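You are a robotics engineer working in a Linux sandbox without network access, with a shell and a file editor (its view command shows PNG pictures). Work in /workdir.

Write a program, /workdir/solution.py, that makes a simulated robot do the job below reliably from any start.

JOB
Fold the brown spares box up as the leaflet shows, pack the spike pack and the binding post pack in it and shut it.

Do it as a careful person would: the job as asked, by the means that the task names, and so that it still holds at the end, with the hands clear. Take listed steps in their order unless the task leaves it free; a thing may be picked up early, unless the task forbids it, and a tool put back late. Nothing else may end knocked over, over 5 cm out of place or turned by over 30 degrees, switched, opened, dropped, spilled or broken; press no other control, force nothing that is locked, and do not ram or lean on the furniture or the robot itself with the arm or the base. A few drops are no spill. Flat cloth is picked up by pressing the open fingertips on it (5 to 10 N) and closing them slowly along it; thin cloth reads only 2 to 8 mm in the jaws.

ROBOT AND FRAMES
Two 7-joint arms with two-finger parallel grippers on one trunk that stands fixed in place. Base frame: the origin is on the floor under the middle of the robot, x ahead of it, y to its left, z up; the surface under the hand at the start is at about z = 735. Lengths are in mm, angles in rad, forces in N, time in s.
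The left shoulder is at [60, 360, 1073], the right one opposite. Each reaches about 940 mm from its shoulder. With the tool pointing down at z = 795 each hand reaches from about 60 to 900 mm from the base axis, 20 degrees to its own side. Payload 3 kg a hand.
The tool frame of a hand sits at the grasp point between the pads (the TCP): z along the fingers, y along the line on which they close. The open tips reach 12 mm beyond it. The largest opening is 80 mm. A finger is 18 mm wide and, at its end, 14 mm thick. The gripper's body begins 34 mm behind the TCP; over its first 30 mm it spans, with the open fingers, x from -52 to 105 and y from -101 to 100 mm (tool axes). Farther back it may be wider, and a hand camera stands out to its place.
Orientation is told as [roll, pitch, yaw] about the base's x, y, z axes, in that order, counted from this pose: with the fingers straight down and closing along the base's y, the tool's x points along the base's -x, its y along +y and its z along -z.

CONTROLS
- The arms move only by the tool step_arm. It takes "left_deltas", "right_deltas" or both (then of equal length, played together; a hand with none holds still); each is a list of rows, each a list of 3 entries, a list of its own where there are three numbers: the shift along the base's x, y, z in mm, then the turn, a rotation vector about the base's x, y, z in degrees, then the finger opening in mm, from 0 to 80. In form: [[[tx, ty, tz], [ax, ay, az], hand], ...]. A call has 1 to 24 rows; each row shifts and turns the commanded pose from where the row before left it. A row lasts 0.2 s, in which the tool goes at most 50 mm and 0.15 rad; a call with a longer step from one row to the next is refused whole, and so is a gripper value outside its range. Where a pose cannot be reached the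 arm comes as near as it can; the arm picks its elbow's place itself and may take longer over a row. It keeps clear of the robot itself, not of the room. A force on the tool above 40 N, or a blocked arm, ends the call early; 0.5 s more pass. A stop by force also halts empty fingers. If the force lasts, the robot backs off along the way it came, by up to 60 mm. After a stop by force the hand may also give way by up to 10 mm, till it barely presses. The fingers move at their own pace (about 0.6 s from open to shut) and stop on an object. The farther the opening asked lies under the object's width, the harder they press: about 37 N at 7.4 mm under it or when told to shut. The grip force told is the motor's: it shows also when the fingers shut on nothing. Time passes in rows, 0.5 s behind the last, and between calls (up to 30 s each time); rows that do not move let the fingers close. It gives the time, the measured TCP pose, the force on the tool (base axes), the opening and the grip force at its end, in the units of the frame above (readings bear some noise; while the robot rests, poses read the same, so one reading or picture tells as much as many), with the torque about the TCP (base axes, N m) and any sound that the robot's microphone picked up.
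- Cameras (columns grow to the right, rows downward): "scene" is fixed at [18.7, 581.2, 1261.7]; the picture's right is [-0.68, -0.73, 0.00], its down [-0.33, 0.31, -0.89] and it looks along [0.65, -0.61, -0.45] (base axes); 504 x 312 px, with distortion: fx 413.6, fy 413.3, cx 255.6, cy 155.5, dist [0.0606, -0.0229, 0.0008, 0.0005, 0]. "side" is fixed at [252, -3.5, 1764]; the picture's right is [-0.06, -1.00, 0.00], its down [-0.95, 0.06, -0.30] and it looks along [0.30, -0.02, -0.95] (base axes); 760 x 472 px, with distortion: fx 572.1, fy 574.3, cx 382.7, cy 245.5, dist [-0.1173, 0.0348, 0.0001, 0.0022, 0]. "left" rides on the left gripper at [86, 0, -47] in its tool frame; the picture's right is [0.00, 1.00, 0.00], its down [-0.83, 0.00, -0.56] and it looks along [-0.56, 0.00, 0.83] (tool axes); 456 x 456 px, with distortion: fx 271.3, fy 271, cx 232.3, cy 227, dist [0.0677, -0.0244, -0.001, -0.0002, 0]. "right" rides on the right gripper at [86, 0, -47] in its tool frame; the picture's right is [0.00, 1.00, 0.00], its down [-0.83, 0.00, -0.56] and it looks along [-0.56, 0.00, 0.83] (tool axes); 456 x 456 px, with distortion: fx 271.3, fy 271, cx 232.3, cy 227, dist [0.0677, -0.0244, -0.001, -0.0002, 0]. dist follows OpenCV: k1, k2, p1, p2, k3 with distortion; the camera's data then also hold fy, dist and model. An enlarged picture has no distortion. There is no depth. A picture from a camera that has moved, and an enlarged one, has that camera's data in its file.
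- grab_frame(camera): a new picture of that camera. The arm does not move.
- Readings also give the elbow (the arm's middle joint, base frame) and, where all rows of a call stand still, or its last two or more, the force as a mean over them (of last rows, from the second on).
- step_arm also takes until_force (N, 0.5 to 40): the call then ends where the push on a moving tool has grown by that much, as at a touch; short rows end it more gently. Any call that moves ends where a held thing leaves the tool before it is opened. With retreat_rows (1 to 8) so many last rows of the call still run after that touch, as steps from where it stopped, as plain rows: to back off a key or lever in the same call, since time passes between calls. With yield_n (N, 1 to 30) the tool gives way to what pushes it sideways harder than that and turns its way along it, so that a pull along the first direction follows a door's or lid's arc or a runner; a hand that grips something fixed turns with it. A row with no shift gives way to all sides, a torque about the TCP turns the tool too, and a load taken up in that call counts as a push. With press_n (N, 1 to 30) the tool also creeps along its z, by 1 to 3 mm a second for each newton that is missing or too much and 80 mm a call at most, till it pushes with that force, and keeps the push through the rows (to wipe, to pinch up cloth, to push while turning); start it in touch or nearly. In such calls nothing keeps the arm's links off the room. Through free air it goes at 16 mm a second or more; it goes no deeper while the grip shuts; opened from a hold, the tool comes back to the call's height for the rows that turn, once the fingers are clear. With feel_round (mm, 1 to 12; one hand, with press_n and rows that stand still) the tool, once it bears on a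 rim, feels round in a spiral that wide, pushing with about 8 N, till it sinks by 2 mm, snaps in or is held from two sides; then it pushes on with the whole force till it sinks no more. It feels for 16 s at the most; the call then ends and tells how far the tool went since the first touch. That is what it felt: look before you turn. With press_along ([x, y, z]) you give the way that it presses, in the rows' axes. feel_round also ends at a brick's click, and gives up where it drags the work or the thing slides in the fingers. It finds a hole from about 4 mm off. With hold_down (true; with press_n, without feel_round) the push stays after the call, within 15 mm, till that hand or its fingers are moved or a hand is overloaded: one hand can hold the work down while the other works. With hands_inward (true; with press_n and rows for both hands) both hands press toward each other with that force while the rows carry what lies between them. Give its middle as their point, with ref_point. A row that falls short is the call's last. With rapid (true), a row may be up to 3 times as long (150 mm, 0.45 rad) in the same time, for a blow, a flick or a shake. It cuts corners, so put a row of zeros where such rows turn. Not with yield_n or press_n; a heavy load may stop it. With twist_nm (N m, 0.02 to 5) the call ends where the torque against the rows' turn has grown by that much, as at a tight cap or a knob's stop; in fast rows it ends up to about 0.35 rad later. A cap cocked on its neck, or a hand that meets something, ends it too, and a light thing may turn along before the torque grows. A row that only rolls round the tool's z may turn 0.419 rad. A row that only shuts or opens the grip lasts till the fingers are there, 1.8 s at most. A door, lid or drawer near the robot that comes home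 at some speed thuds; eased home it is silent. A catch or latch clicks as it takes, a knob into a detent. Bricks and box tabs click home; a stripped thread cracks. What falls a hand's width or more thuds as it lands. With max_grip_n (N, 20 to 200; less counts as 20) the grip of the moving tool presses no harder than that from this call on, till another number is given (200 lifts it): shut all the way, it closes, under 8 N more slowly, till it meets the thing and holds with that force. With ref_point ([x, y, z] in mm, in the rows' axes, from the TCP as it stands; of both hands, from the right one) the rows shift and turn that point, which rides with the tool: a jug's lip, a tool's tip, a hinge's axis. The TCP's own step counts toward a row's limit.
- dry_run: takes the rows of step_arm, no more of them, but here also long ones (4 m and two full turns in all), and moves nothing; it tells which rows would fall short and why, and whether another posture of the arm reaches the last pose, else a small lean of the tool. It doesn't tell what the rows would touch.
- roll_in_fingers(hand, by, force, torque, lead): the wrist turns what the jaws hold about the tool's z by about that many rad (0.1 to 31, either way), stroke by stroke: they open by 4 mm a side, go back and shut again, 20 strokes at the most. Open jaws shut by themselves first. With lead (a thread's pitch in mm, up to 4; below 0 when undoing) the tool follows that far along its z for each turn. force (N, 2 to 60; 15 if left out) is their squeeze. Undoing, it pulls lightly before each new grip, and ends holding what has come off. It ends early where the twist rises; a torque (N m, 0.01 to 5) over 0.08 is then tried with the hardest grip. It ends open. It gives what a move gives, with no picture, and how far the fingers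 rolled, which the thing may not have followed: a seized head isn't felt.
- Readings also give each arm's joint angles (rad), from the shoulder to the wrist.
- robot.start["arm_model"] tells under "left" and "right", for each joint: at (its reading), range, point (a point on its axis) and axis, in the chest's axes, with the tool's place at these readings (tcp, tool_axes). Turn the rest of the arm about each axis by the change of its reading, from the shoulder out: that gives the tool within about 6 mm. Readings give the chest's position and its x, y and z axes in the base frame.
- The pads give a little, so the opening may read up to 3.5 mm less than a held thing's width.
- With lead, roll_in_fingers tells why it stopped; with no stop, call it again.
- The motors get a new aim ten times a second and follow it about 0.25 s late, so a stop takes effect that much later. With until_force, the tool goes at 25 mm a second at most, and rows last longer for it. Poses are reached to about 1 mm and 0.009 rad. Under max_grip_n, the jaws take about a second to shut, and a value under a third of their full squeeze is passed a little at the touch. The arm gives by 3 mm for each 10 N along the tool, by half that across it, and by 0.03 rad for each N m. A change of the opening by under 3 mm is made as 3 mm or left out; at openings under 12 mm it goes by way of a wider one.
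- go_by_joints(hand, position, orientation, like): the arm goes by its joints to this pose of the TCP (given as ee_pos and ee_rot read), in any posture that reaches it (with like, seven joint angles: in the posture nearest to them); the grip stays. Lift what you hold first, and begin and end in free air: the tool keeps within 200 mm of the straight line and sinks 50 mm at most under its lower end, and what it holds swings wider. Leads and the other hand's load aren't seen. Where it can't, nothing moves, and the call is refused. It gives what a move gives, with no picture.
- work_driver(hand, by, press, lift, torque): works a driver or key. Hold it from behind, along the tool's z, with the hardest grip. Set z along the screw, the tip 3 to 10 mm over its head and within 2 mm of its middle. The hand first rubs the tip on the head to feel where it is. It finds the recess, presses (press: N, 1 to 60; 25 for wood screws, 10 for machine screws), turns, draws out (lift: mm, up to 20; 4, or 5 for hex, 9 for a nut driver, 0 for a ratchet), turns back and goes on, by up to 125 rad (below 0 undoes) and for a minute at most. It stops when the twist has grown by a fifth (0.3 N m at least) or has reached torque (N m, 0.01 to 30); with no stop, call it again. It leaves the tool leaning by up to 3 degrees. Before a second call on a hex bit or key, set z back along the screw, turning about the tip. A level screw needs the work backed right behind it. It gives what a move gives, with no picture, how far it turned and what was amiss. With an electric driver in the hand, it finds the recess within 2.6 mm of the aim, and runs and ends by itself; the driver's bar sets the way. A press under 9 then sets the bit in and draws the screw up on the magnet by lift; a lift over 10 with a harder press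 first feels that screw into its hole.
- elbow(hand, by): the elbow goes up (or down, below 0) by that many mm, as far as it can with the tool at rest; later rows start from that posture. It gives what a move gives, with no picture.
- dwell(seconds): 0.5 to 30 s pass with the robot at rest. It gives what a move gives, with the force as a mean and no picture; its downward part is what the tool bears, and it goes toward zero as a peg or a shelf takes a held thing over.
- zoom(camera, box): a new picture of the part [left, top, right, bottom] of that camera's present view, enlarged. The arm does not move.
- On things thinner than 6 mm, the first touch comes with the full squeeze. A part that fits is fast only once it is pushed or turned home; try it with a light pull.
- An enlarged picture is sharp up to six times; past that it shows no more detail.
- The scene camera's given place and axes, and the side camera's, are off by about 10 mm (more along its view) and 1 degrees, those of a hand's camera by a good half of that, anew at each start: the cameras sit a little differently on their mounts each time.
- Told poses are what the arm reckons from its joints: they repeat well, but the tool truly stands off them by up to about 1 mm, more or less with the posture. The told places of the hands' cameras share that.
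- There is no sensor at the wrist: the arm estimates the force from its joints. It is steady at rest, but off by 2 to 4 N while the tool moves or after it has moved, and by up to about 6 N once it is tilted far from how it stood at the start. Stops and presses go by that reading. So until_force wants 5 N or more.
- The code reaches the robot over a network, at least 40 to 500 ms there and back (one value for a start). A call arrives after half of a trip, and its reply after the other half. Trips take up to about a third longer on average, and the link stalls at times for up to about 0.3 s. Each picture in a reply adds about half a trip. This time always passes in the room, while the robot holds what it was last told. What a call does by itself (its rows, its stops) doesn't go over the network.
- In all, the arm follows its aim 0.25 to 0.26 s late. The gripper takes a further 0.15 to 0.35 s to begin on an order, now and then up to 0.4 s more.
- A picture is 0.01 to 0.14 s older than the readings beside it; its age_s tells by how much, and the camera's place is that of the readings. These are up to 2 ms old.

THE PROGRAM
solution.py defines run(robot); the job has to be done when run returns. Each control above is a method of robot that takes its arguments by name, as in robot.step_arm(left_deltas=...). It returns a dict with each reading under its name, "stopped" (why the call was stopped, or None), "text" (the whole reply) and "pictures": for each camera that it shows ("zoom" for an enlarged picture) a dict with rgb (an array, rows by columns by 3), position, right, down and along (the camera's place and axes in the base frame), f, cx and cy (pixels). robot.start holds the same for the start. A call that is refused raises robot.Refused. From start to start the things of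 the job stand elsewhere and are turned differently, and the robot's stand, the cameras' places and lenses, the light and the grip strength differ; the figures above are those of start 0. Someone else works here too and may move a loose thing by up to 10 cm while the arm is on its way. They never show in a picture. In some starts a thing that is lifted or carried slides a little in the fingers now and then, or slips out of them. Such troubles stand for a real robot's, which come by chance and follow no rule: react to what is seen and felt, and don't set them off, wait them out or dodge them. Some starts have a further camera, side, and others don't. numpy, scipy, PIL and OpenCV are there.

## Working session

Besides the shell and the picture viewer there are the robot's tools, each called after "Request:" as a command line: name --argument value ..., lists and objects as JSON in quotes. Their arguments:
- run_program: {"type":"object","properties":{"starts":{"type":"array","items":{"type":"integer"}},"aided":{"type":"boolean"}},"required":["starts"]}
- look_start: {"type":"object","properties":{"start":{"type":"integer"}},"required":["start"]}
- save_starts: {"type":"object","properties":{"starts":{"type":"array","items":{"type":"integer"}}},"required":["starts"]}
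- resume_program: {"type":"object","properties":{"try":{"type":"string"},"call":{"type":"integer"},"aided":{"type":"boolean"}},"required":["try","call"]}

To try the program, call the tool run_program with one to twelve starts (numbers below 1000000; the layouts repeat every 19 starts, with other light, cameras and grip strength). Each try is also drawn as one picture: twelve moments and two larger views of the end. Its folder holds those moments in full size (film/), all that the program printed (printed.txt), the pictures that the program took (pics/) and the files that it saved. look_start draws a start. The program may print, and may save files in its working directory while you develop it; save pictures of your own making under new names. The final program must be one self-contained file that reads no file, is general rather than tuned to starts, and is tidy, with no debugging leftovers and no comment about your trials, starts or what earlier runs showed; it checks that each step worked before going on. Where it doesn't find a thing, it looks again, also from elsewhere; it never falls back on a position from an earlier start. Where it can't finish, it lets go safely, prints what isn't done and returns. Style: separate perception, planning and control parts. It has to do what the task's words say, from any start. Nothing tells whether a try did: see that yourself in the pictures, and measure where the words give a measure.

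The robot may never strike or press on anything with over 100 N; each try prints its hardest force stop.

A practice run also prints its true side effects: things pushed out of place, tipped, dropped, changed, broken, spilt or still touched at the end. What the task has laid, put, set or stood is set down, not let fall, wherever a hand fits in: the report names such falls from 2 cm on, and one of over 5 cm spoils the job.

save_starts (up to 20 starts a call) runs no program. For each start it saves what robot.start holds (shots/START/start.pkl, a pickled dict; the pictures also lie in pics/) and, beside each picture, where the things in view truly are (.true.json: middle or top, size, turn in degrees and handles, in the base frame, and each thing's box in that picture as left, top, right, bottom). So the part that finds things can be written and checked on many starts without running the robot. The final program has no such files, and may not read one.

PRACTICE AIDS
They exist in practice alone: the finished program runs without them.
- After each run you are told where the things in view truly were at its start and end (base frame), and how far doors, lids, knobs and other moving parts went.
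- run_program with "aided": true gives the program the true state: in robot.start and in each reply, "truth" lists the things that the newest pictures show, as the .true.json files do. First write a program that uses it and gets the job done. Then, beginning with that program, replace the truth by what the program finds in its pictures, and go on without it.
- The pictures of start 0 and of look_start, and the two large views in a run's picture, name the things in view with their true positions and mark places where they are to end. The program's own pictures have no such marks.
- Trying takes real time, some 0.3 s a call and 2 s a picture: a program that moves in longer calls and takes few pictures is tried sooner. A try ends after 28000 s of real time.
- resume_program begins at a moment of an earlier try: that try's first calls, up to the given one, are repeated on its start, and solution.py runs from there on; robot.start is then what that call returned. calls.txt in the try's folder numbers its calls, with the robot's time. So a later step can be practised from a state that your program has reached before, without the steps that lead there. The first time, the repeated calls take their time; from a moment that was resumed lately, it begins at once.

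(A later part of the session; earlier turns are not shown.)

```bash
cd /workdir && cat src/c_plan.py
```

```text
# ======================================================================== planning

Stroke = namedtuple('Stroke', 'poses step turn push rest wait guard in_air',
                    defaults=(40.0, 8.0, None, 0, 0.0, None, False))
Stroke.__doc__ = """Poses walked in one go, at most step mm and turn degrees a row.

push: the force that the tool is to put on the work; rest: still rows behind them; wait: seconds behind them;
guard: the force that ends the stroke; in_air: it ends clear of everything."""

REACH = 765.0
ROOM_TO_DRIFT = 22.0
FINGER = 15.0
CREEP_TIME = 8.0
WRIST_GIVE = 1.3
PINCH_HEIGHT = 14.5
WALL_HEIGHT = WALL + CARD


def flight(*poses, step=40.0):
    return Stroke(poses, step, in_air=True)


def gripping(opening, rest=0, wait=0.0):
    return Stroke([Pose(grip=opening)], rest=rest, wait=wait)


def tool(point, axes, grip=None, at=(0, 0, TIP)):
    """The pose that puts this point of the tool, by default the middle between its tips, on that point."""
    return Pose(vec(*point) - axes @ vec(*at), axes, grip)


def outward(hand, lean=0.0):
    """Fingers down and closing along X; the camera, and the lean, are away from the other hand."""
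    sign = -1 if hand == 'left' else 1
    return rot('x', sign * lean) @ rot('z', sign * 90) @ DOWN


def ray(angle):
    """The direction, as (inward, up), of a panel that is folded by this angle."""
    return vec(-cos(angle), sin(angle))


def outer_face(*links):
    """The spot on the outside of a chain of panels; each link is (length, fold)."""
    spot, angle = vec(0, CARD / 2), 0.0
    for length, fold in links:
        angle += fold
        spot = spot + length * ray(angle)
    return spot + CARD / 2 * ray(angle - 90)


def stretch(hand, point):
    return math.dist(SHOULDER[hand], point[:2])


class Crease(namedtuple('Crease', 'hinge inward length axes behind first_bend opening', defaults=(14.0, 36.0, 50.0))):
    """A crease on the bench and a hand that closes across it. Spots are (inward of the hinge, up).

    In the first bend the inner finger stands so far behind the crease; the panel is folded on with this opening."""

    def outer_pad(self, spot, opening, tilt=0.0):
        inward = vec(*self.inward, 0)
        turn = rot(np.cross(UP, inward), tilt)
        middle = vec(*self.hinge, spot[1]) + inward * spot[0] + turn @ inward * opening / 2
        return tool(middle, turn @ self.axes, opening)

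    def inner_pad(self, spot, opening):
        return self.outer_pad((spot[0] - opening, spot[1]), opening)

    def hover(self, height=70.0):
        return self.outer_pad((-self.length - 7, height), self.length + 14)


def side_crease(sx):
    return Crease((sx * SIDE_X, 20), (-sx, 0), WALL, outward('right'), behind=11.0, first_bend=42.0, opening=80.0)


def wing_crease(sx):
    return Crease((sx * WING_X, -250), (-sx, 0), WING, outward('right'))


FLAP_CREASE = Crease((0, FLAP_Y), (0, 1), FLAP, DOWN)
INNER_WALL_CREASE = Crease((0, 141.5), (0, -1), 51.8, DOWN)

Hold = namedtuple('Hold', 'hand spot lean opening force')
INNER_WALL_HOLD = Hold('left', (0, 163), 5, 70, 21.0)
EARS_HOLD = Hold('right', (0, -125), 8, 80, 18.0)
WINGS_HOLD = Hold('left', (0, -134), 6, 80, 23.0)
LOOKOUT = {'left': tool((0, 140, 170), outward('left'), 80), 'right': tool((0, -225, 190), outward('right'), 80)}
HIGH_LOOKOUT = {'left': tool((0, 130, 300), outward('left'), 80), 'right': tool((0, -220, 300), outward('right'), 80)}
TRAY_LOOKOUT = tool((0, 40, 150), outward('left'), 80)
WING_LOOKOUT = tool((0, -310, 150), outward('right', 4), 80)
LID_LOOKOUT = tool((0, 190, 200), outward('left', 15), 80)
SEARCH_POINTS = ((420, 190), (560, 260), (560, 60), (330, 280), (330, 40), (680, 200))
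SURVEY_POINTS = (((420, 190, 270), (420, -220, 270)), ((560, 120, 270), (560, -300, 270)),
                 ((330, 100, 300), (330, -320, 300)))
CALIBRATION_POSES = ((tool((-90, 150, 130), DOWN), tool((-60, -200, 150), DOWN)),
                     (tool((-40, 120, 250), outward('left')), tool((0, -150, 120), outward('right'))),
                     (tool((-40, 130, 130), outward('left')), LOOKOUT['right']))


FRONT_RAISED, FRONT_LOCKED = (51, 33, 6), (90, 88, 92)
FRONT_STATES = ((0, 0, 0), (8, 8, 5), (25, 15, 5), FRONT_RAISED, (52, 55, 10), (52, 57, 50), FRONT_LOCKED)
LID_STATES = tuple(itertools.product((0, 10, 20, 35, 50, 65, 88), (0, 10, 25, 40, 55, 75, 92)))


def hold_pose(hold, height):
    """The open fingertips this high over the card."""
    return tool((*hold.spot, CARD + FINGER_HALF_WIDTH * sin(hold.lean) + height), outward(hold.hand, hold.lean),
                hold.opening)


def slide_poses(height):
    return {'left': tool((-35, 160, height), outward('left'), 40), 'right': tool((0, -120, height), outward('right'), 40)}


def work_place(place, edge, reaches):
    """The nearest square place at which the hands reach these points, clear of the bench's edge or well over it."""
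    x = edge + 170 if edge + 170 <= 620 else edge + 113
    rows = np.arange(-400.0, 200.0, 2.0)
    excess = [max(REACH, *[stretch(hand, (x + dx, y + dy)) for hand, dx, dy in reaches]) for y in rows]
    return Place(x, float(rows[np.argmin(10 * vec(*excess) + np.abs(rows - place.y))]), 0.0)


TRAY_REACHES = (('right', 113, 20), ('left', 110, 116), ('left', 24, 12))
LID_REACHES = (('left', 0, -134), ('right', 112, -250))


def plan_first_bend(crease):
    """Lift a flat panel's edge: one pad on the edge, the other finger pressing behind the crease, and tilt."""
    length, opening = crease.length, crease.length + crease.behind
    crease = crease._replace(hinge=vec(*crease.hinge) + crease.inward)
    inward = vec(*crease.inward, 0)
    push = 10 * inward - 18 * UP

    def beside(gap, height):
        return crease.outer_pad((-length - gap, height), opening, -2)

    def pinch(angle, squeeze=5.0):
        edge = outer_face((length, angle))
        rise, run = edge[1] - CARD, crease.behind + FINGER - edge[0]
        span = math.hypot(rise, run) - FINGER
        tilt = math.degrees(math.atan2(rise, run if rise > 0 else opening))
        position = crease.outer_pad(edge + (0, 0.9), span, tilt).position
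        return Pose(position, crease.outer_pad(edge, span, tilt + WRIST_GIVE).axes, span - squeeze)

    top = pinch(crease.first_bend).position
    return [flight(beside(6, 45), beside(6, 8), step=25),
            Stroke([beside(6, 0.5), beside(0, 0.5)], 3),
            Stroke([pinch(0, 0)], 3, push=push),
            Stroke([pinch(0)], push=push, rest=3),
            Stroke([pinch(angle) for angle in np.linspace(0, crease.first_bend, 5)[1:]], 3, 2, push=push, rest=3),
            Stroke([Pose(top + 3 * UP - 2 * inward), Pose(top + 4 * UP - 12 * inward)], 4),
            gripping(min(opening + 14, 80), rest=2)]


def plan_fold(crease, now, top):
    """Sweep a bent panel over with the outer pad and keep it there, as the card springs back a good third."""
    length = crease.length

    def spot(angle):
        if angle <= 90:
            return outer_face((length - 3.5 * math.sqrt(abs(cos(angle))), angle)) - (0, 7)
        return outer_face((length - 7 - 5 * min(1.0, (angle - 90) / 60), angle))

    def pad(place, tilt=0.0):
        return crease.outer_pad(place, crease.opening, tilt)

    first = max(14.0, now - 12)
    outside = (min(spot(first)[0], outer_face((length, now))[0]) - 8, spot(first)[1] - (2 if first < 20 else 0))
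    rising = [pad(spot(angle), -3) for angle in np.linspace(first, 82, 8)] if first < 82 else []
    return [flight(pad((outside[0], length + 18), -3), pad((outside[0], outside[1] + 16), -3), step=20),
            Stroke([pad(outside, -3)] + rising, 4),
            Stroke([pad(spot(angle)) for angle in np.linspace(90, min(top, 140), 6)], 5),
            Stroke([pad(spot(angle)) for angle in np.linspace(min(top, 140), top, 4)], 2, wait=CREEP_TIME),
            flight(*[pad(spot(angle)) for angle in np.arange(top, 89, -12)], pad((-22, length - 9)),
                   pad((-42, length - 12)), pad((-42, length + 28)), step=9)]


def ear_pose(hand, sx, sy, inward, beyond, opening=48, height=17):
    return tool((sx * (SIDE_X - inward), sy * (84 + beyond), height), outward(hand), opening)


def plan_ear(hand, sx, sy):
    """Turn an ear in with the outer pad, then pinch it against its side with the other one."""
    def at(*spots):
        return [ear_pose(hand, sx, sy, *spot) for spot in spots]

    return [flight(*at((-18, 32, 64, 80), (-18, 32, 64)), step=25),
            Stroke(at((4, 40), (42, 40), (58, 24), (62, 6)), 7),
            Stroke(at((58, 66), (-6, 66)), 15),
            Stroke(at((-6, 40), (-2, 14), (9, -2), (10, -24)), 7),
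            gripping(27, wait=CREEP_TIME),
            gripping(48, rest=2),
            flight(*at((10, -10), (10, 22), (10, 22, 48, 80)), step=12)]


def side_grip_pose(x, height, grip=None):
    return tool((x, -42, height), outward('right', 15), grip)


def plan_side_grip():
    """The right hand takes the near side and bears down on it."""
    return [flight(side_grip_pose(-95, 85, 44), side_grip_pose(-95, 40), step=25),
            Stroke([side_grip_pose(-SIDE_X, 28)], 8), gripping(16, rest=3), gripping(0, rest=5),
            Stroke([side_grip_pose(-SIDE_X, 23)], 3, rest=2)]


def front_crease(x):
    return Crease((x, FRONT_Y), (0, -1), WALL, DOWN)


def on_inner_wall(wall, top, inner, radius):
    return outer_face((WALL, wall), (WALL_TOP, top), (radius, inner))


def plan_front_wall():
    """Ramp the front wall up by the inner wall's end, and bend the inner wall inward."""
    def pad(wall, bend, radius, tilt=0.0, x=24, short=0.0):
        spot = on_inner_wall(wall, bend / 2, bend / 2, radius) - short * ray(90 - tilt)
        return front_crease(x).outer_pad(spot, 70, -tilt)

    def low(inward, height):
        return front_crease(0).outer_pad((inward, height), 70, -3)

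    under_end = [pad(wall, bend, INNER_WALL, tilt, 0, 9) for wall, bend, tilt in
                 ((2, 20, 6), (7, 28, 15), (13, 34, 24), (20, 38, 25))]
    on_face = [pad(*args) for args in ((30, 42, 39, 25, 0), (40, 44, 38, 20, 8), (52, 46, 37, 10, 16), (62, 48, 36),
                                       (72, 48, 36), (85, 48, 36))]
    return [flight(low(-114, 20), step=25),
            Stroke([low(-114, 1.5), low(-104, 1.5)], 5),
            Stroke(under_end + on_face, 5),
            Stroke([pad(90, bend, 36) for bend in (55, 70, 85)], 5, wait=6),
            Stroke([pad(wall, bend, 36) for wall, bend in ((80, 70), (60, 55), (40, 35))], 12),
            flight(front_crease(24).inner_pad((-75, 125), 50), step=25)]


def closing(spot, slack):
    """The inner finger on this spot of the inner wall, the outer one on the front wall."""
    return Stroke([front_crease(24).inner_pad(spot, spot[0] + slack)], 4, rest=2)


def plan_roll_over():
    """Roll the inner wall over with the inner finger till the outer one backs the front wall."""
    crease = front_crease(24)
    by_heel = [crease.inner_pad(on_inner_wall(*args) - (FINGER, 0), 50) for args in
               ((45, 38, 7, 36), (55, 44, 8, 36), (70, 53, 9, 36), (85, 64, 11, 37), (90, 72, 13, 37))]
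    return [flight(crease.inner_pad((-75, 125), 50), crease.inner_pad((-75, 72), 50), step=25),
            Stroke(by_heel + [crease.inner_pad(on_inner_wall(90, 83, 15, 23), 50)], 5),
            *[closing(on_inner_wall(90, *args), 1.5) for args in ((93.5, 16.5, 25), (100, 25, 28))]]


def plan_take_over():
    """With the inner wall rolled over already: push the front wall up and bring the inner finger over it."""
    def pad(inward, height, opening=80):
        return front_crease(24).outer_pad((inward, height), opening)

    return [flight(pad(-60, 100), pad(-60, 36), step=25),
            Stroke([pad(-36, 36), pad(-16, 42), pad(-1.5, 45), pad(-1.5, 51)], 5),
            *[Stroke([pad(-1.5, 51, opening)], 4, rest=2) for opening in (66, 54, 44, 37)]]


def plan_fold_down():
    """Close the fingers step by step on their way down, till the tabs meet the floor."""
    return [*[closing(on_inner_wall(90, 98, *args), 2.5) for args in ((26, 33), (35, 39), (46, 42), (55, 42))],
            *[Stroke([wall_pinch(PINCH_HEIGHT, opening, 0, opening)], 4, rest=3) for opening in (22, 17, 12)]]


def wall_pinch(height, span=10.0, tilt=1.0, grip=0.0):
    """The outer pad on the front wall, with the fingers this far apart."""
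    return front_crease(24).outer_pad((-1.5, height), span, tilt)._replace(grip=grip)


def plan_tab_nudge(span):
    """Grip anew and rock outward: that lifts the tabs off the floor, and the walls close by a few mm."""
    return [Stroke([wall_pinch(PINCH_HEIGHT, span, -3, span + 3)], 4, rest=2),
            Stroke([wall_pinch(PINCH_HEIGHT, span, 3, span + 3)], 4, 4),
            gripping(0, rest=4),
            Stroke([wall_pinch(PINCH_HEIGHT + 1, span - closed, tilt) for closed, tilt in ((1, -1), (3, -6))], 4, 2, rest=4)]


def plan_tab_push():
    return [Stroke([wall_pinch(PINCH_HEIGHT, 10, tilt)], 4, 2, rest=3) for tilt in (-2, 3)] + [
        Stroke([wall_pinch(height)], 2, rest=3) for height in (11, 8, 5, 2, -1)]


def plan_front_grip():
    return [flight(wall_pinch(62, grip=44), step=25), Stroke([wall_pinch(PINCH_HEIGHT, grip=44)], 8, guard=14),
            gripping(16, rest=3), gripping(0, rest=4), Stroke([wall_pinch(PINCH_HEIGHT)], push=-20 * UP, step=3, rest=2)]


def seating_pose(height):
    return tool((0, EAR_Y, height), DOWN, 0)


def on_lid(wall, lid, radius=LID):
    """A point in the middle of the lid's outside."""
    inward, up = outer_face((BACK_Y - LID_Y, wall), (radius, lid))
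    return vec(0, BACK_Y + inward, up)


def wall_top_pose(height, lean):
    return tool((0, 88, height), outward('left', lean), 40, at=(FINGER_HALF_WIDTH, 0, TIP))


def plan_wall_top_hold(lean):
    return [flight(wall_top_pose(110, lean), wall_top_pose(62, lean), step=25), Stroke([wall_top_pose(50, lean)], 3)]


def plan_lid_lift(flap):
    """Take the standing flap, and lift lid and back wall by it far enough for a finger to get under the lid."""
    def at(wall, lid, fold, grip=None):
        point = on_lid(wall, lid) - vec(0, *CARD / 2 * ray(wall + lid - 90)) + vec(0, *18 * ray(wall + lid + fold))
        return tool(point, rot('x', 90 - wall - lid - fold) @ DOWN, grip)

    leaning = rot('x', 15) @ DOWN
    return [flight(tool((0, -330, 110), leaning, 50), tool((0, -318, 45), leaning), step=25),
            Stroke([at(0, 0, flap)], 8), gripping(0, rest=2),
            Stroke([at(*args) for args in ((3, 8, 72), (10, 14, 68), (20, 18, 63), (30, 20, 58), (40, 21, 54),
                                           (50, 22, 52))], 10, wait=5),
            Stroke([at(40, 18, 54), at(28, 10, 54)], 10), gripping(40, rest=2),
            flight(Pose(at(28, 10, 54).position + 60 * UP))]


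def lid_push(point, lean, overlap=0.0):
    return tool(point, outward('right', lean), 40, at=(-FINGER_HALF_WIDTH, 0, TIP - overlap))


def plan_lid_raise():
    """Push the lid from behind till the back wall stands."""
    by_end = [lid_push(on_lid(wall, lid, 162), 22, 14) for wall, lid in ((15, 13), (22, 15), (32, 18), (45, 22))]
    by_face = [lid_push(on_lid(*args), 15) for args in ((55, 25, 148), (68, 28, 140), (80, 30, 125), (90, 35, 110))]
    return [flight(lid_push((0, -335, 170), 22, 14), lid_push((0, -315, 85), 22, 14), step=25),
            Stroke(by_end + by_face, 10)]


def plan_lid_release():
    """Let the standing back wall settle, and ease off it."""
    back = [lid_push(on_lid(*args), 15) for args in ((80, 30, 125), (68, 28, 140), (50, 20, 145), (32, 14, 150))]
    return [Stroke([Pose()], wait=3), Stroke(back, 12), flight(tool((0, -370, 170), outward('right', 25)))]


def plan_lid_lowering():
    """Bring the lid down till its wings are in, and turn the hand to lie along it."""
    def square_on(angle, radius, yaw, grip=72):
        return tool(on_lid(89, angle - 89, radius), rot('x', 180 - angle) @ rot('z', yaw) @ DOWN, grip)

    return [Stroke([lid_push(on_lid(90, lid, 105), 15) for lid in (45, 52, 58)], 8),
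            Stroke([square_on(152, 100, 90, 40), square_on(158, 100, 90, 40)], 6),
            Stroke([square_on(158, 70 + yaw / 3, yaw) for yaw in range(75, -1, -15)], 8),
            Stroke([square_on(158, 24, 0)], 8, in_air=True)]


def straddle(tilt, y=-89.5, height=44.0):
    """One finger backs the back wall; the other, on the lid, sets how far it is down."""
    return tool((0, y, height), rot('x', tilt) @ DOWN, 72, at=(0, -36, TIP))


def flap_push(y, height, lean):
    return tool((0, y, height), outward('left', lean), 40, at=(-FINGER_HALF_WIDTH, 0, TIP))


def plan_tucking():
    """The left hand sweeps the flap's tip behind the front wall, the right one lets the lid down."""
    sweep = [flap_push(*args) for args in ((100, 66, 0), (92, 64, 3), (84, 62, 8), (78, 61, 12), (73, 61, 12))]
    return [('right', [Stroke([straddle(29, -95, 43), straddle(29)], 3, 3)]),
            ('left', [flight(flap_push(118, 110, 0), flap_push(112, 68, 0), step=25), Stroke(sweep, 3)]),
            ('right', [Stroke([straddle(tilt)], turn=2) for tilt in (25, 21, 17)]),
            ('left', [Stroke([flap_push(90, 64, 12)], 6)]),
            ('right', [Stroke([straddle(tilt)], turn=2) for tilt in (13, 9, 6)]),
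            ('left', [flight(flap_push(130, 130, 12), step=30)]),
            ('right', [flight(straddle(6, -96, 52), step=4), flight(straddle(6, -96, 150))])]


def spot_in_box(others):
    """The corner of the floor that lies farthest from the packs that are in the box."""
    spots = [vec(x, y, 0) for y in (20, -35) for x in (31, -31)]
    return max(spots, key=lambda spot: min((math.dist(spot, other) for other in others), default=0))


def leaves_room_for_lid(points):
    """Whether these points lie inside of where the wings and the flap come down."""
    return bool(np.all(np.abs(points[:, :2] - (0, -6)) < (80, 76)))


def pack_pose(place, height, grip=None):
    """The left hand across a pack at this place. It leans toward its shoulder where the pack is far from it."""
    away = vec(*place[:2]) - SHOULDER['left']
    lean = rot((away[1], -away[0], 0), float(np.clip((np.linalg.norm(away) - REACH) / 4.5, 0, 22)))
    return tool((place.x, place.y, height), lean @ rot('z', place.yaw) @ DOWN, grip)


def grasp_height(place, opening):
    """How high the middle of the tips has to stay for the lower finger to clear the bench."""
    rise = np.abs(pack_pose(place, 0).axes[2, :2]) @ (FINGER_HALF_WIDTH, opening / 2 + FINGER)
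    return float(np.clip(rise + 1.5, 6, 15))


def facing_robot(place):
    """Of the two ways to name a pack's turn, the one with which the camera is toward the robot or the left."""
    return place._replace(yaw=wrap(place.yaw + 30, 180) - 30)


def gap_to(area, points):
    """How far these points stay outside a rectangle (half width, from, to); below 0 inside."""
    half, low, high = area
    return np.maximum(np.abs(points[..., 0]) - half, np.maximum(low - points[..., 1], points[..., 1] - high)).min(axis=-1)


BLANK_AREAS = ((155, -355, 155), (105, -355, 208))
FOLDING_AREAS = ((178, -380, 172), (105, -380, 232))
TRAY_AREA = (130, -380, 128)


def room_needed(now, tray_place, lid_place):
    """The areas, each with its frame, that the card and the fingers will pass over."""
    shares = np.linspace(0, 1, 6)
    return ([(now.toward(tray_place, share), area) for share in shares for area in BLANK_AREAS]
            + [(tray_place, area) for area in FOLDING_AREAS]
            + [(tray_place.toward(lid_place, share), TRAY_AREA) for share in shares])


def pack_rim(name, place):
    length, width, _ = PACK_SIZE[name]
    return place.to_base(cuboid(np.linspace(-length / 2, length / 2, 4), (-width / 2, 0, width / 2), (0,)))


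def room_left(rims, needed):
    return np.min([gap_to(area, frame.from_base(rims)) for frame, area in needed], axis=0)


def parking_place(name, place, needed, bench, others, farthest):
    """The nearest place for a pack that is out of the way, within reach, and with room for the hand round it."""
    places = [Place(x, y, yaw) for x in np.arange(bench.edge + 60, farthest, 12.0)
              for y in np.arange(-100.0, 460.0, 12.0) for yaw in (0.0, -90.0)]
    centres = vec(*[p[:2] for p in places])
    margins = [room_left(np.array([pack_rim(name, p) for p in places]), needed) - 18,
               REACH - 15 - np.linalg.norm(centres - SHOULDER['left'], axis=1),
               bench.room(centres) - 125,
               *[np.linalg.norm(centres - other[:2], axis=1) - 115 for other in others]]
    cost = np.linalg.norm(centres - place[:2], axis=1) - 20 * np.minimum(margins, 0).sum(axis=0)
    return places[int(np.argmin(cost))]
```

```bash
cd /workdir && cat src/d_ctl.py src/z_dev.py
```

```text
# ======================================================================== control

GRIP_LIMIT = 21.0
GIVE = 0.40


class Trouble(Exception):
    """A move was stopped, or a step did not give what it should."""


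class Touch(Trouble):
    """A guarded move has met something."""


class Arms:
    """Plays strokes as rows and keeps track of what the arms were told."""

    def __init__(self, robot):
        self.robot = robot
        self.reading = robot.start
        self.aim = {hand: Pose(grip=float(np.clip(round(self.opening(hand)), 0, 80))) for hand in HANDS}
        self.anchor(*HANDS)

    def pose(self, hand):
        axes = Rotation.from_euler('xyz', self.reading[hand + '_ee_rot']).as_matrix() @ DOWN
        return Pose(vec(*self.reading[hand + '_ee_pos']), axes)

    def force(self, hand):
        return vec(*self.reading[hand + '_force'])

    def opening(self, hand):
        return self.reading[hand + '_opening']

    def anchor(self, *hands):
        """Count further moves from the measured pose: right in free air, and after a stop."""
        for hand in hands:
            self.aim[hand] = self.pose(hand)._replace(grip=self.aim[hand].grip)

    def wait(self, seconds):
        self.reading = self.robot.dwell(seconds=seconds)

    def stages(self, paths, step, turn):
        """Cut the hands' paths, which are walked side by side, into poses one row apart."""
        last = {hand: self.aim[hand] for hand in paths}
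        stages = []
        for poses in zip(*paths.values()):
            legs = {}
            for hand, pose in zip(paths, poses):
                start = last[hand]
                last[hand] = Pose(*(old if new is None else new for old, new in zip(start, pose)))
                legs[hand] = (start, last[hand].position - start.position,
                              Rotation.from_matrix(last[hand].axes @ start.axes.T).as_rotvec())
            count = max(max(math.ceil(np.linalg.norm(shift) / step), math.ceil(math.degrees(np.linalg.norm(spin)) / turn))
                        for _, shift, spin in legs.values())
            for share in np.linspace(0, 1, max(count, 1) + 1)[1:]:
                stages.append({hand: Pose(start.position + share * shift, cv2.Rodrigues(share * spin)[0] @ start.axes,
                                          last[hand].grip) for hand, (start, shift, spin) in legs.items()})
        return stages

    def play(self, stages, guard):
        arguments = {'until_force': guard} if guard else {}
        for stage in stages:
            for hand, pose in stage.items():
                spin = Rotation.from_matrix(pose.axes @ self.aim[hand].axes.T).as_rotvec(degrees=True)
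                arguments.setdefault(hand + '_deltas', []).append(
                    [(pose.position - self.aim[hand].position).tolist(), spin.tolist(), float(np.clip(pose.grip, 0, 80))])
                self.aim[hand] = pose
        self.reading = self.robot.step_arm(max_grip_n=GRIP_LIMIT, **arguments)
        return self.reading['stopped']

    def move(self, paths, step=40.0, turn=8.0, guard=None):
        """Walk paths in the base frame. Card that slips off a finger stops a call; the move then goes on."""
        stages = self.stages(paths, step, turn)
        for _ in range(6):
            stopped = None
            while stages and not (stopped := self.play(stages[:24], guard)):
                stages = stages[24:]
            if not stopped:
                return
            idle = {hand: self.aim[hand] for hand in HANDS if hand not in paths}
            self.anchor(*HANDS)
            if 'left the tool' not in stopped:
                raise (Touch if guard else Trouble)(stopped)
            row = re.search(r'stopped in row (\d+)', self.reading['text'])
            stages = [{**idle, **stage} for stage in stages[min(int(row.group(1)) if row else 1, len(stages)) - 1:]]
            stages[:1] = self.stages({hand: [pose] for hand, pose in stages[0].items()}, step, turn)
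        raise Trouble('the move was stopped again and again')

    @staticmethod
    def pushing(hand, pose, force):
        """The aim with which the tool pushes with this force at this pose: it lies deeper by what the arm gives."""
        out = vec(*(pose.position[:2] - SHOULDER[hand]), 0)
        length = np.linalg.norm(out)
        frame = np.column_stack([out / length, np.cross(UP, out / length), UP])
        give = vec((0.39, 0, 0.126), (0, 0.5, 0), (0.126, 0, 0.08 + 0.00068 * length))
        return pose._replace(position=pose.position + frame @ give @ frame.T @ force)

    def follow(self, hand, place, strokes):
        """Play strokes that are planned in the frame of this place."""
        for stroke in strokes:
            poses = [place.carry(pose) for pose in stroke.poses]
            if stroke.push is not None:
                poses = [self.pushing(hand, pose, place.axes @ stroke.push) for pose in poses]
            self.move({hand: poses + [Pose()] * stroke.rest}, stroke.step, stroke.turn, stroke.guard)
            if stroke.wait:
                self.wait(stroke.wait)
            if stroke.in_air:
                self.anchor(hand)

    def fly(self, place, poses):
        """Both hands, or one, through free air."""
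        self.move({hand: [place.carry(pose)] for hand, pose in poses.items()})
        self.anchor(*poses)

    def shift(self, hand, offset, step=3.0):
        self.move({hand: [Pose(self.aim[hand].position + offset), Pose(), Pose()]}, step)

    def rise(self, hand, height):
        """Straight up, till the fingertips are at least this high over the bench."""
        position = self.aim[hand].position
        if position[2] < BENCH_Z + TIP + height:
            self.move({hand: [Pose(vec(*position[:2], BENCH_Z + TIP + height))]}, 25)
            self.anchor(hand)

    def lower(self, hand, height):
        """Straight down, till the hand meets something or the fingertips are this high over the bench."""
        with suppress(Touch):
            self.move({hand: [Pose(vec(*self.aim[hand].position[:2], BENCH_Z + TIP + height))]}, 5, guard=9)

    def open_up(self, hand):
        """Take the push off the hand, then open its fingers clear of what they held."""
        opened = Pose(grip=max(self.aim[hand].grip, self.opening(hand) + 24))
        self.move({hand: [Pose(self.pose(hand).position), Pose(), opened] + [Pose()] * 3}, 5)

    def bear_down(self, hand, place, pose, force):
        """From just above, press on what lies at this pose, and trim the push by feel."""
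        unloaded = self.force(hand)[2]
        self.follow(hand, place, [Stroke([pose], 3, push=-force * UP, rest=2)])
        for _ in range(2):
            missing = force - (self.force(hand)[2] - unloaded)
            if abs(missing) < 2.5:
                return
            self.shift(hand, -UP * np.clip(GIVE * missing, -4, 4))
        if self.force(hand)[2] - unloaded < force / 2:
            raise Trouble('the hand found nothing to press on')

    def solids(self, seen_from):
        for hand in HANDS:
            pose = self.pose(hand)
            for solid in hand_solids(self.opening(hand), hand != seen_from):
                yield solid @ pose.axes.T + pose.position

    def picture(self, hand):
        return self.robot.grab_frame(camera=hand)['pictures'][hand]




# ======================================================================== DEV HARNESS
import pickle, base64, time, traceback
SH={'left side':'far side','right side':'near side','left front ear':'far front ear','right front ear':'near front ear','left back ear':'far back ear','right back ear':'near back ear','front wall':'front wall','wall top':'wall top','inner wall':'inner wall','back wall':'back wall','lid':'lid','lid flap':'flap','left lid wing':'far wing','right lid wing':'near wing'}
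AB={'far side':'FS','near side':'NS','far front ear':'FF','near front ear':'NF','far back ear':'FB','near back ear':'NB','front wall':'FW','wall top':'WT','inner wall':'IW','back wall':'BW','lid':'LID','flap':'FL','far wing':'FWG','near wing':'NWG'}
PIV={'far side':(91.5,0),'near side':(-91.5,0),'front wall':(0,86.7),'back wall':(0,-86),'lid':(0,-137),'flap':(0,-300),'wall top':(0,138),'inner wall':(0,145),'far wing':(87,-220),'near wing':(-87,-220)}
_print=print
LOG=open('log.txt','w')
def print(*a): _print(*a); log('PRINT',*a)
def log(*a): _print(*a,file=LOG); LOG.flush()
class Spy:
    def __init__(s,r,n0): s.r=r; s.Refused=r.Refused; s.n=n0; s.T={}; s.fresh=set(); s.start=r.start; s.job=None; s.clock=0; s.note(r.start)
    def note(s,r):
        s.fresh=set(); s.clock=r.get('clock',s.clock)
        for t in r.get('truth') or []:
            k=t['name'].replace('brown spares box ',''); k=SH.get(k,k); s.T[k]=t; s.fresh.add(k)
    def true_place(s):
        T=s.T
        if 'brown spares box' not in T: return None
        a=[(0,0.3)]; w=[T['brown spares box']['centre'][:2]]
        for k,p in PIV.items():
            if k in s.fresh and T[k]['pivot'][2]<738.5: a.append(p); w.append(T[k]['pivot'][:2])
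        a=np.array(a,float); w=np.array(w,float); da=a-a.mean(0); dw=w-w.mean(0); y0=T['brown spares box']['yaw']-180
        H=np.array([np.sum(da*dw),np.sum(da[:,0]*dw[:,1]-da[:,1]*dw[:,0])])+1e4*vec(cos(y0),sin(y0))
        yaw=math.degrees(math.atan2(H[1],H[0]))
        return Place(*(w.mean(0)-rot('z',yaw)[:2,:2]@a.mean(0)),yaw)
    def ang(s): return ' '.join(f"{AB[k]}{'=' if k in s.fresh else '~'}{s.T[k]['now']:.0f}" for k in AB if k in s.T and abs(s.T[k]['now'])>1.5)
    def __getattr__(s,name):
        f=getattr(s.r,name)
        def g(**k):
            r=f(**k); s.n+=1; s.note(r)
            if name in('step_arm','dwell'):
                p=s.true_place() or s.job.box.place or BASE; out=f'[{s.n}] {r["clock"]:.0f}s'
                for h in HANDS:
                    if h+'_deltas' in k or name=='dwell':
                        R=Rotation.from_euler('xyz',r[h+'_ee_rot']).as_matrix()@DOWN
                        q=p.from_base(vec(*r[h+'_ee_pos'])+R[:,2]*12); F=p.axes.T@vec(*r[h+'_force'])
                        out+=' %s(%.0f,%.0f,%.1f) F%.0f,%.0f,%.0f w%.0f g%.0f'%(h[0].upper(),*q,*F,r[h+'_opening'],r[h+'_grasp_force'])
                log('   ',out,'|',s.ang(),'| box %.0f %.0f %.1f'%p)
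                for ln in r['text'].split('\n'):
                    if re.search('stopped|heard|out of reach|short',ln) and 'stops so far' not in ln: log('    !!',ln[:170])
            return r
        return g
class DevJob(Job):
    def __init__(s,r): super().__init__(r); s.spy=r; r.job=s; s.meta=[]
    def view(s,hand):
        v=super().view(hand); v.n=s.spy.n
        s.meta.append(dict(n=s.spy.n,hand=hand,solids=np.array(list(s.arms.solids(hand))),mount=s.cameras[hand].mount.copy(),cast=s.cameras[hand].cast,place=s.box.place and tuple(s.box.place),folds=dict(s.box.folds),doubt=dict(s.box.doubt),true=s.spy.true_place() and tuple(s.spy.true_place()),tf={k:s.spy.T[k]['now'] for k in AB if k in s.spy.T},packs={k:(*s.spy.T[k]['centre'],s.spy.T[k]['yaw']) for k in PACK_SIZE if k in s.spy.T}))
        return v
    def report(s,tag):
        t=s.spy.true_place(); p=s.box.place
        e='err %.1f %.1f %.1f'%(p.x-t.x,p.y-t.y,p.yaw-t.yaw) if t and p else ''
        fo=' '.join(f"{AB[k]}{s.box.folds[k]:.0f}"+(f"/{s.spy.T[k]['now']:.0f}" if k in s.spy.T else '') for k in AB if s.box.doubt[k]>0)
        log(f'  [{s.spy.n}] {tag} at %.0f %.0f %.1f'%(p or BASE),e,'q',' '.join('%.2f'%q for q in QS),fo); QS.clear()
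    def look(s,hands,*c):
        try: return super().look(hands,*c)
        finally: s.report('LOOK '+''.join(h[0] for h in hands))
    def see_pack(s,v,name):
        f=super().see_pack(v,name); t=s.spy.T.get(name)
        if f: log('    pack',v.n,name[:5],np.round(f[0]),'miss %.1f'%f[1],t and (t['centre'],wrap(t['yaw'],180)))
        return f
QS=[]
_fit=BoxEstimate.fit
def fit(self,*a,**k):
    q=_fit(self,*a,**k); QS.append(q); return q
BoxEstimate.fit=fit
def get_state(j): return dict(cams={h:(c.mount,c.cast) for h,c in j.cameras.items()},place=j.box.place and tuple(j.box.place),folds=j.box.folds,doubt=j.box.doubt,bench=j.bench and (j.bench.edge,np.minimum(j.bench.distance,250).astype(np.uint8)),packs={k:tuple(v) for k,v in j.packs.items()},holding={h:(v if isinstance(v,str) else tuple(v)) for h,v in j.holding.items()},aim={h:tuple(v) for h,v in j.arms.aim.items()},T=j.spy.T)
def set_state(j,d):
    for h,(m,c) in d['cams'].items(): j.cameras[h].mount,j.cameras[h].cast=m,c
    j.box.place=Place(*d['place']); j.box.folds=d['folds']; j.box.doubt=d['doubt']
    j.bench=Bench.__new__(Bench); j.bench.edge,j.bench.distance=d['bench'][0],d['bench'][1].astype(float)
    j.packs={k:Place(*v) for k,v in d['packs'].items()}; j.holding={h:(v if isinstance(v,str) else Hold(*v)) for h,v in d['holding'].items()}
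    j.arms.aim={h:Pose(*v) for h,v in d['aim'].items()}; j.spy.T={**d['T'],**j.spy.T}
def run(robot):
    import zlib
    first,n0=(RESUME[0],RESUME[1]) if RESUME else (0,0)
    spy=Spy(robot,n0)
    if 'left_ee_pos' not in spy.start: spy.start=robot.dwell(seconds=.5); spy.n+=1
    job=DevJob(spy)
    if RESUME: set_state(job,pickle.loads(zlib.decompress(base64.b64decode(RESUME[2]))))
    steps=job.steps()
    try:
        for i,(name,step) in enumerate(steps):
            if i<first: continue
            if i>LAST: break
            if i: pickle.dump((i,spy.n,get_state(job)),open(f'state{i}.pkl','wb'))
            log(f'==== {i} {name} call {spy.n}'); step(); job.report('end of step')
            if i==0: log('  edge',job.bench.edge,'mounts',[c.mount.round(1) for c in job.cameras.values()],'tray',job.work_place())
        else: print('DONE',spy.clock); job.back_off()
    except (Trouble,robot.Refused) as e:
        print(f'FAILED in {i} {name}: {e}'[:200]); job.back_off()
    except Exception:
        print(traceback.format_exc()[-700:])
    finally: pickle.dump(job.meta,open('meta.pkl','wb'))
```

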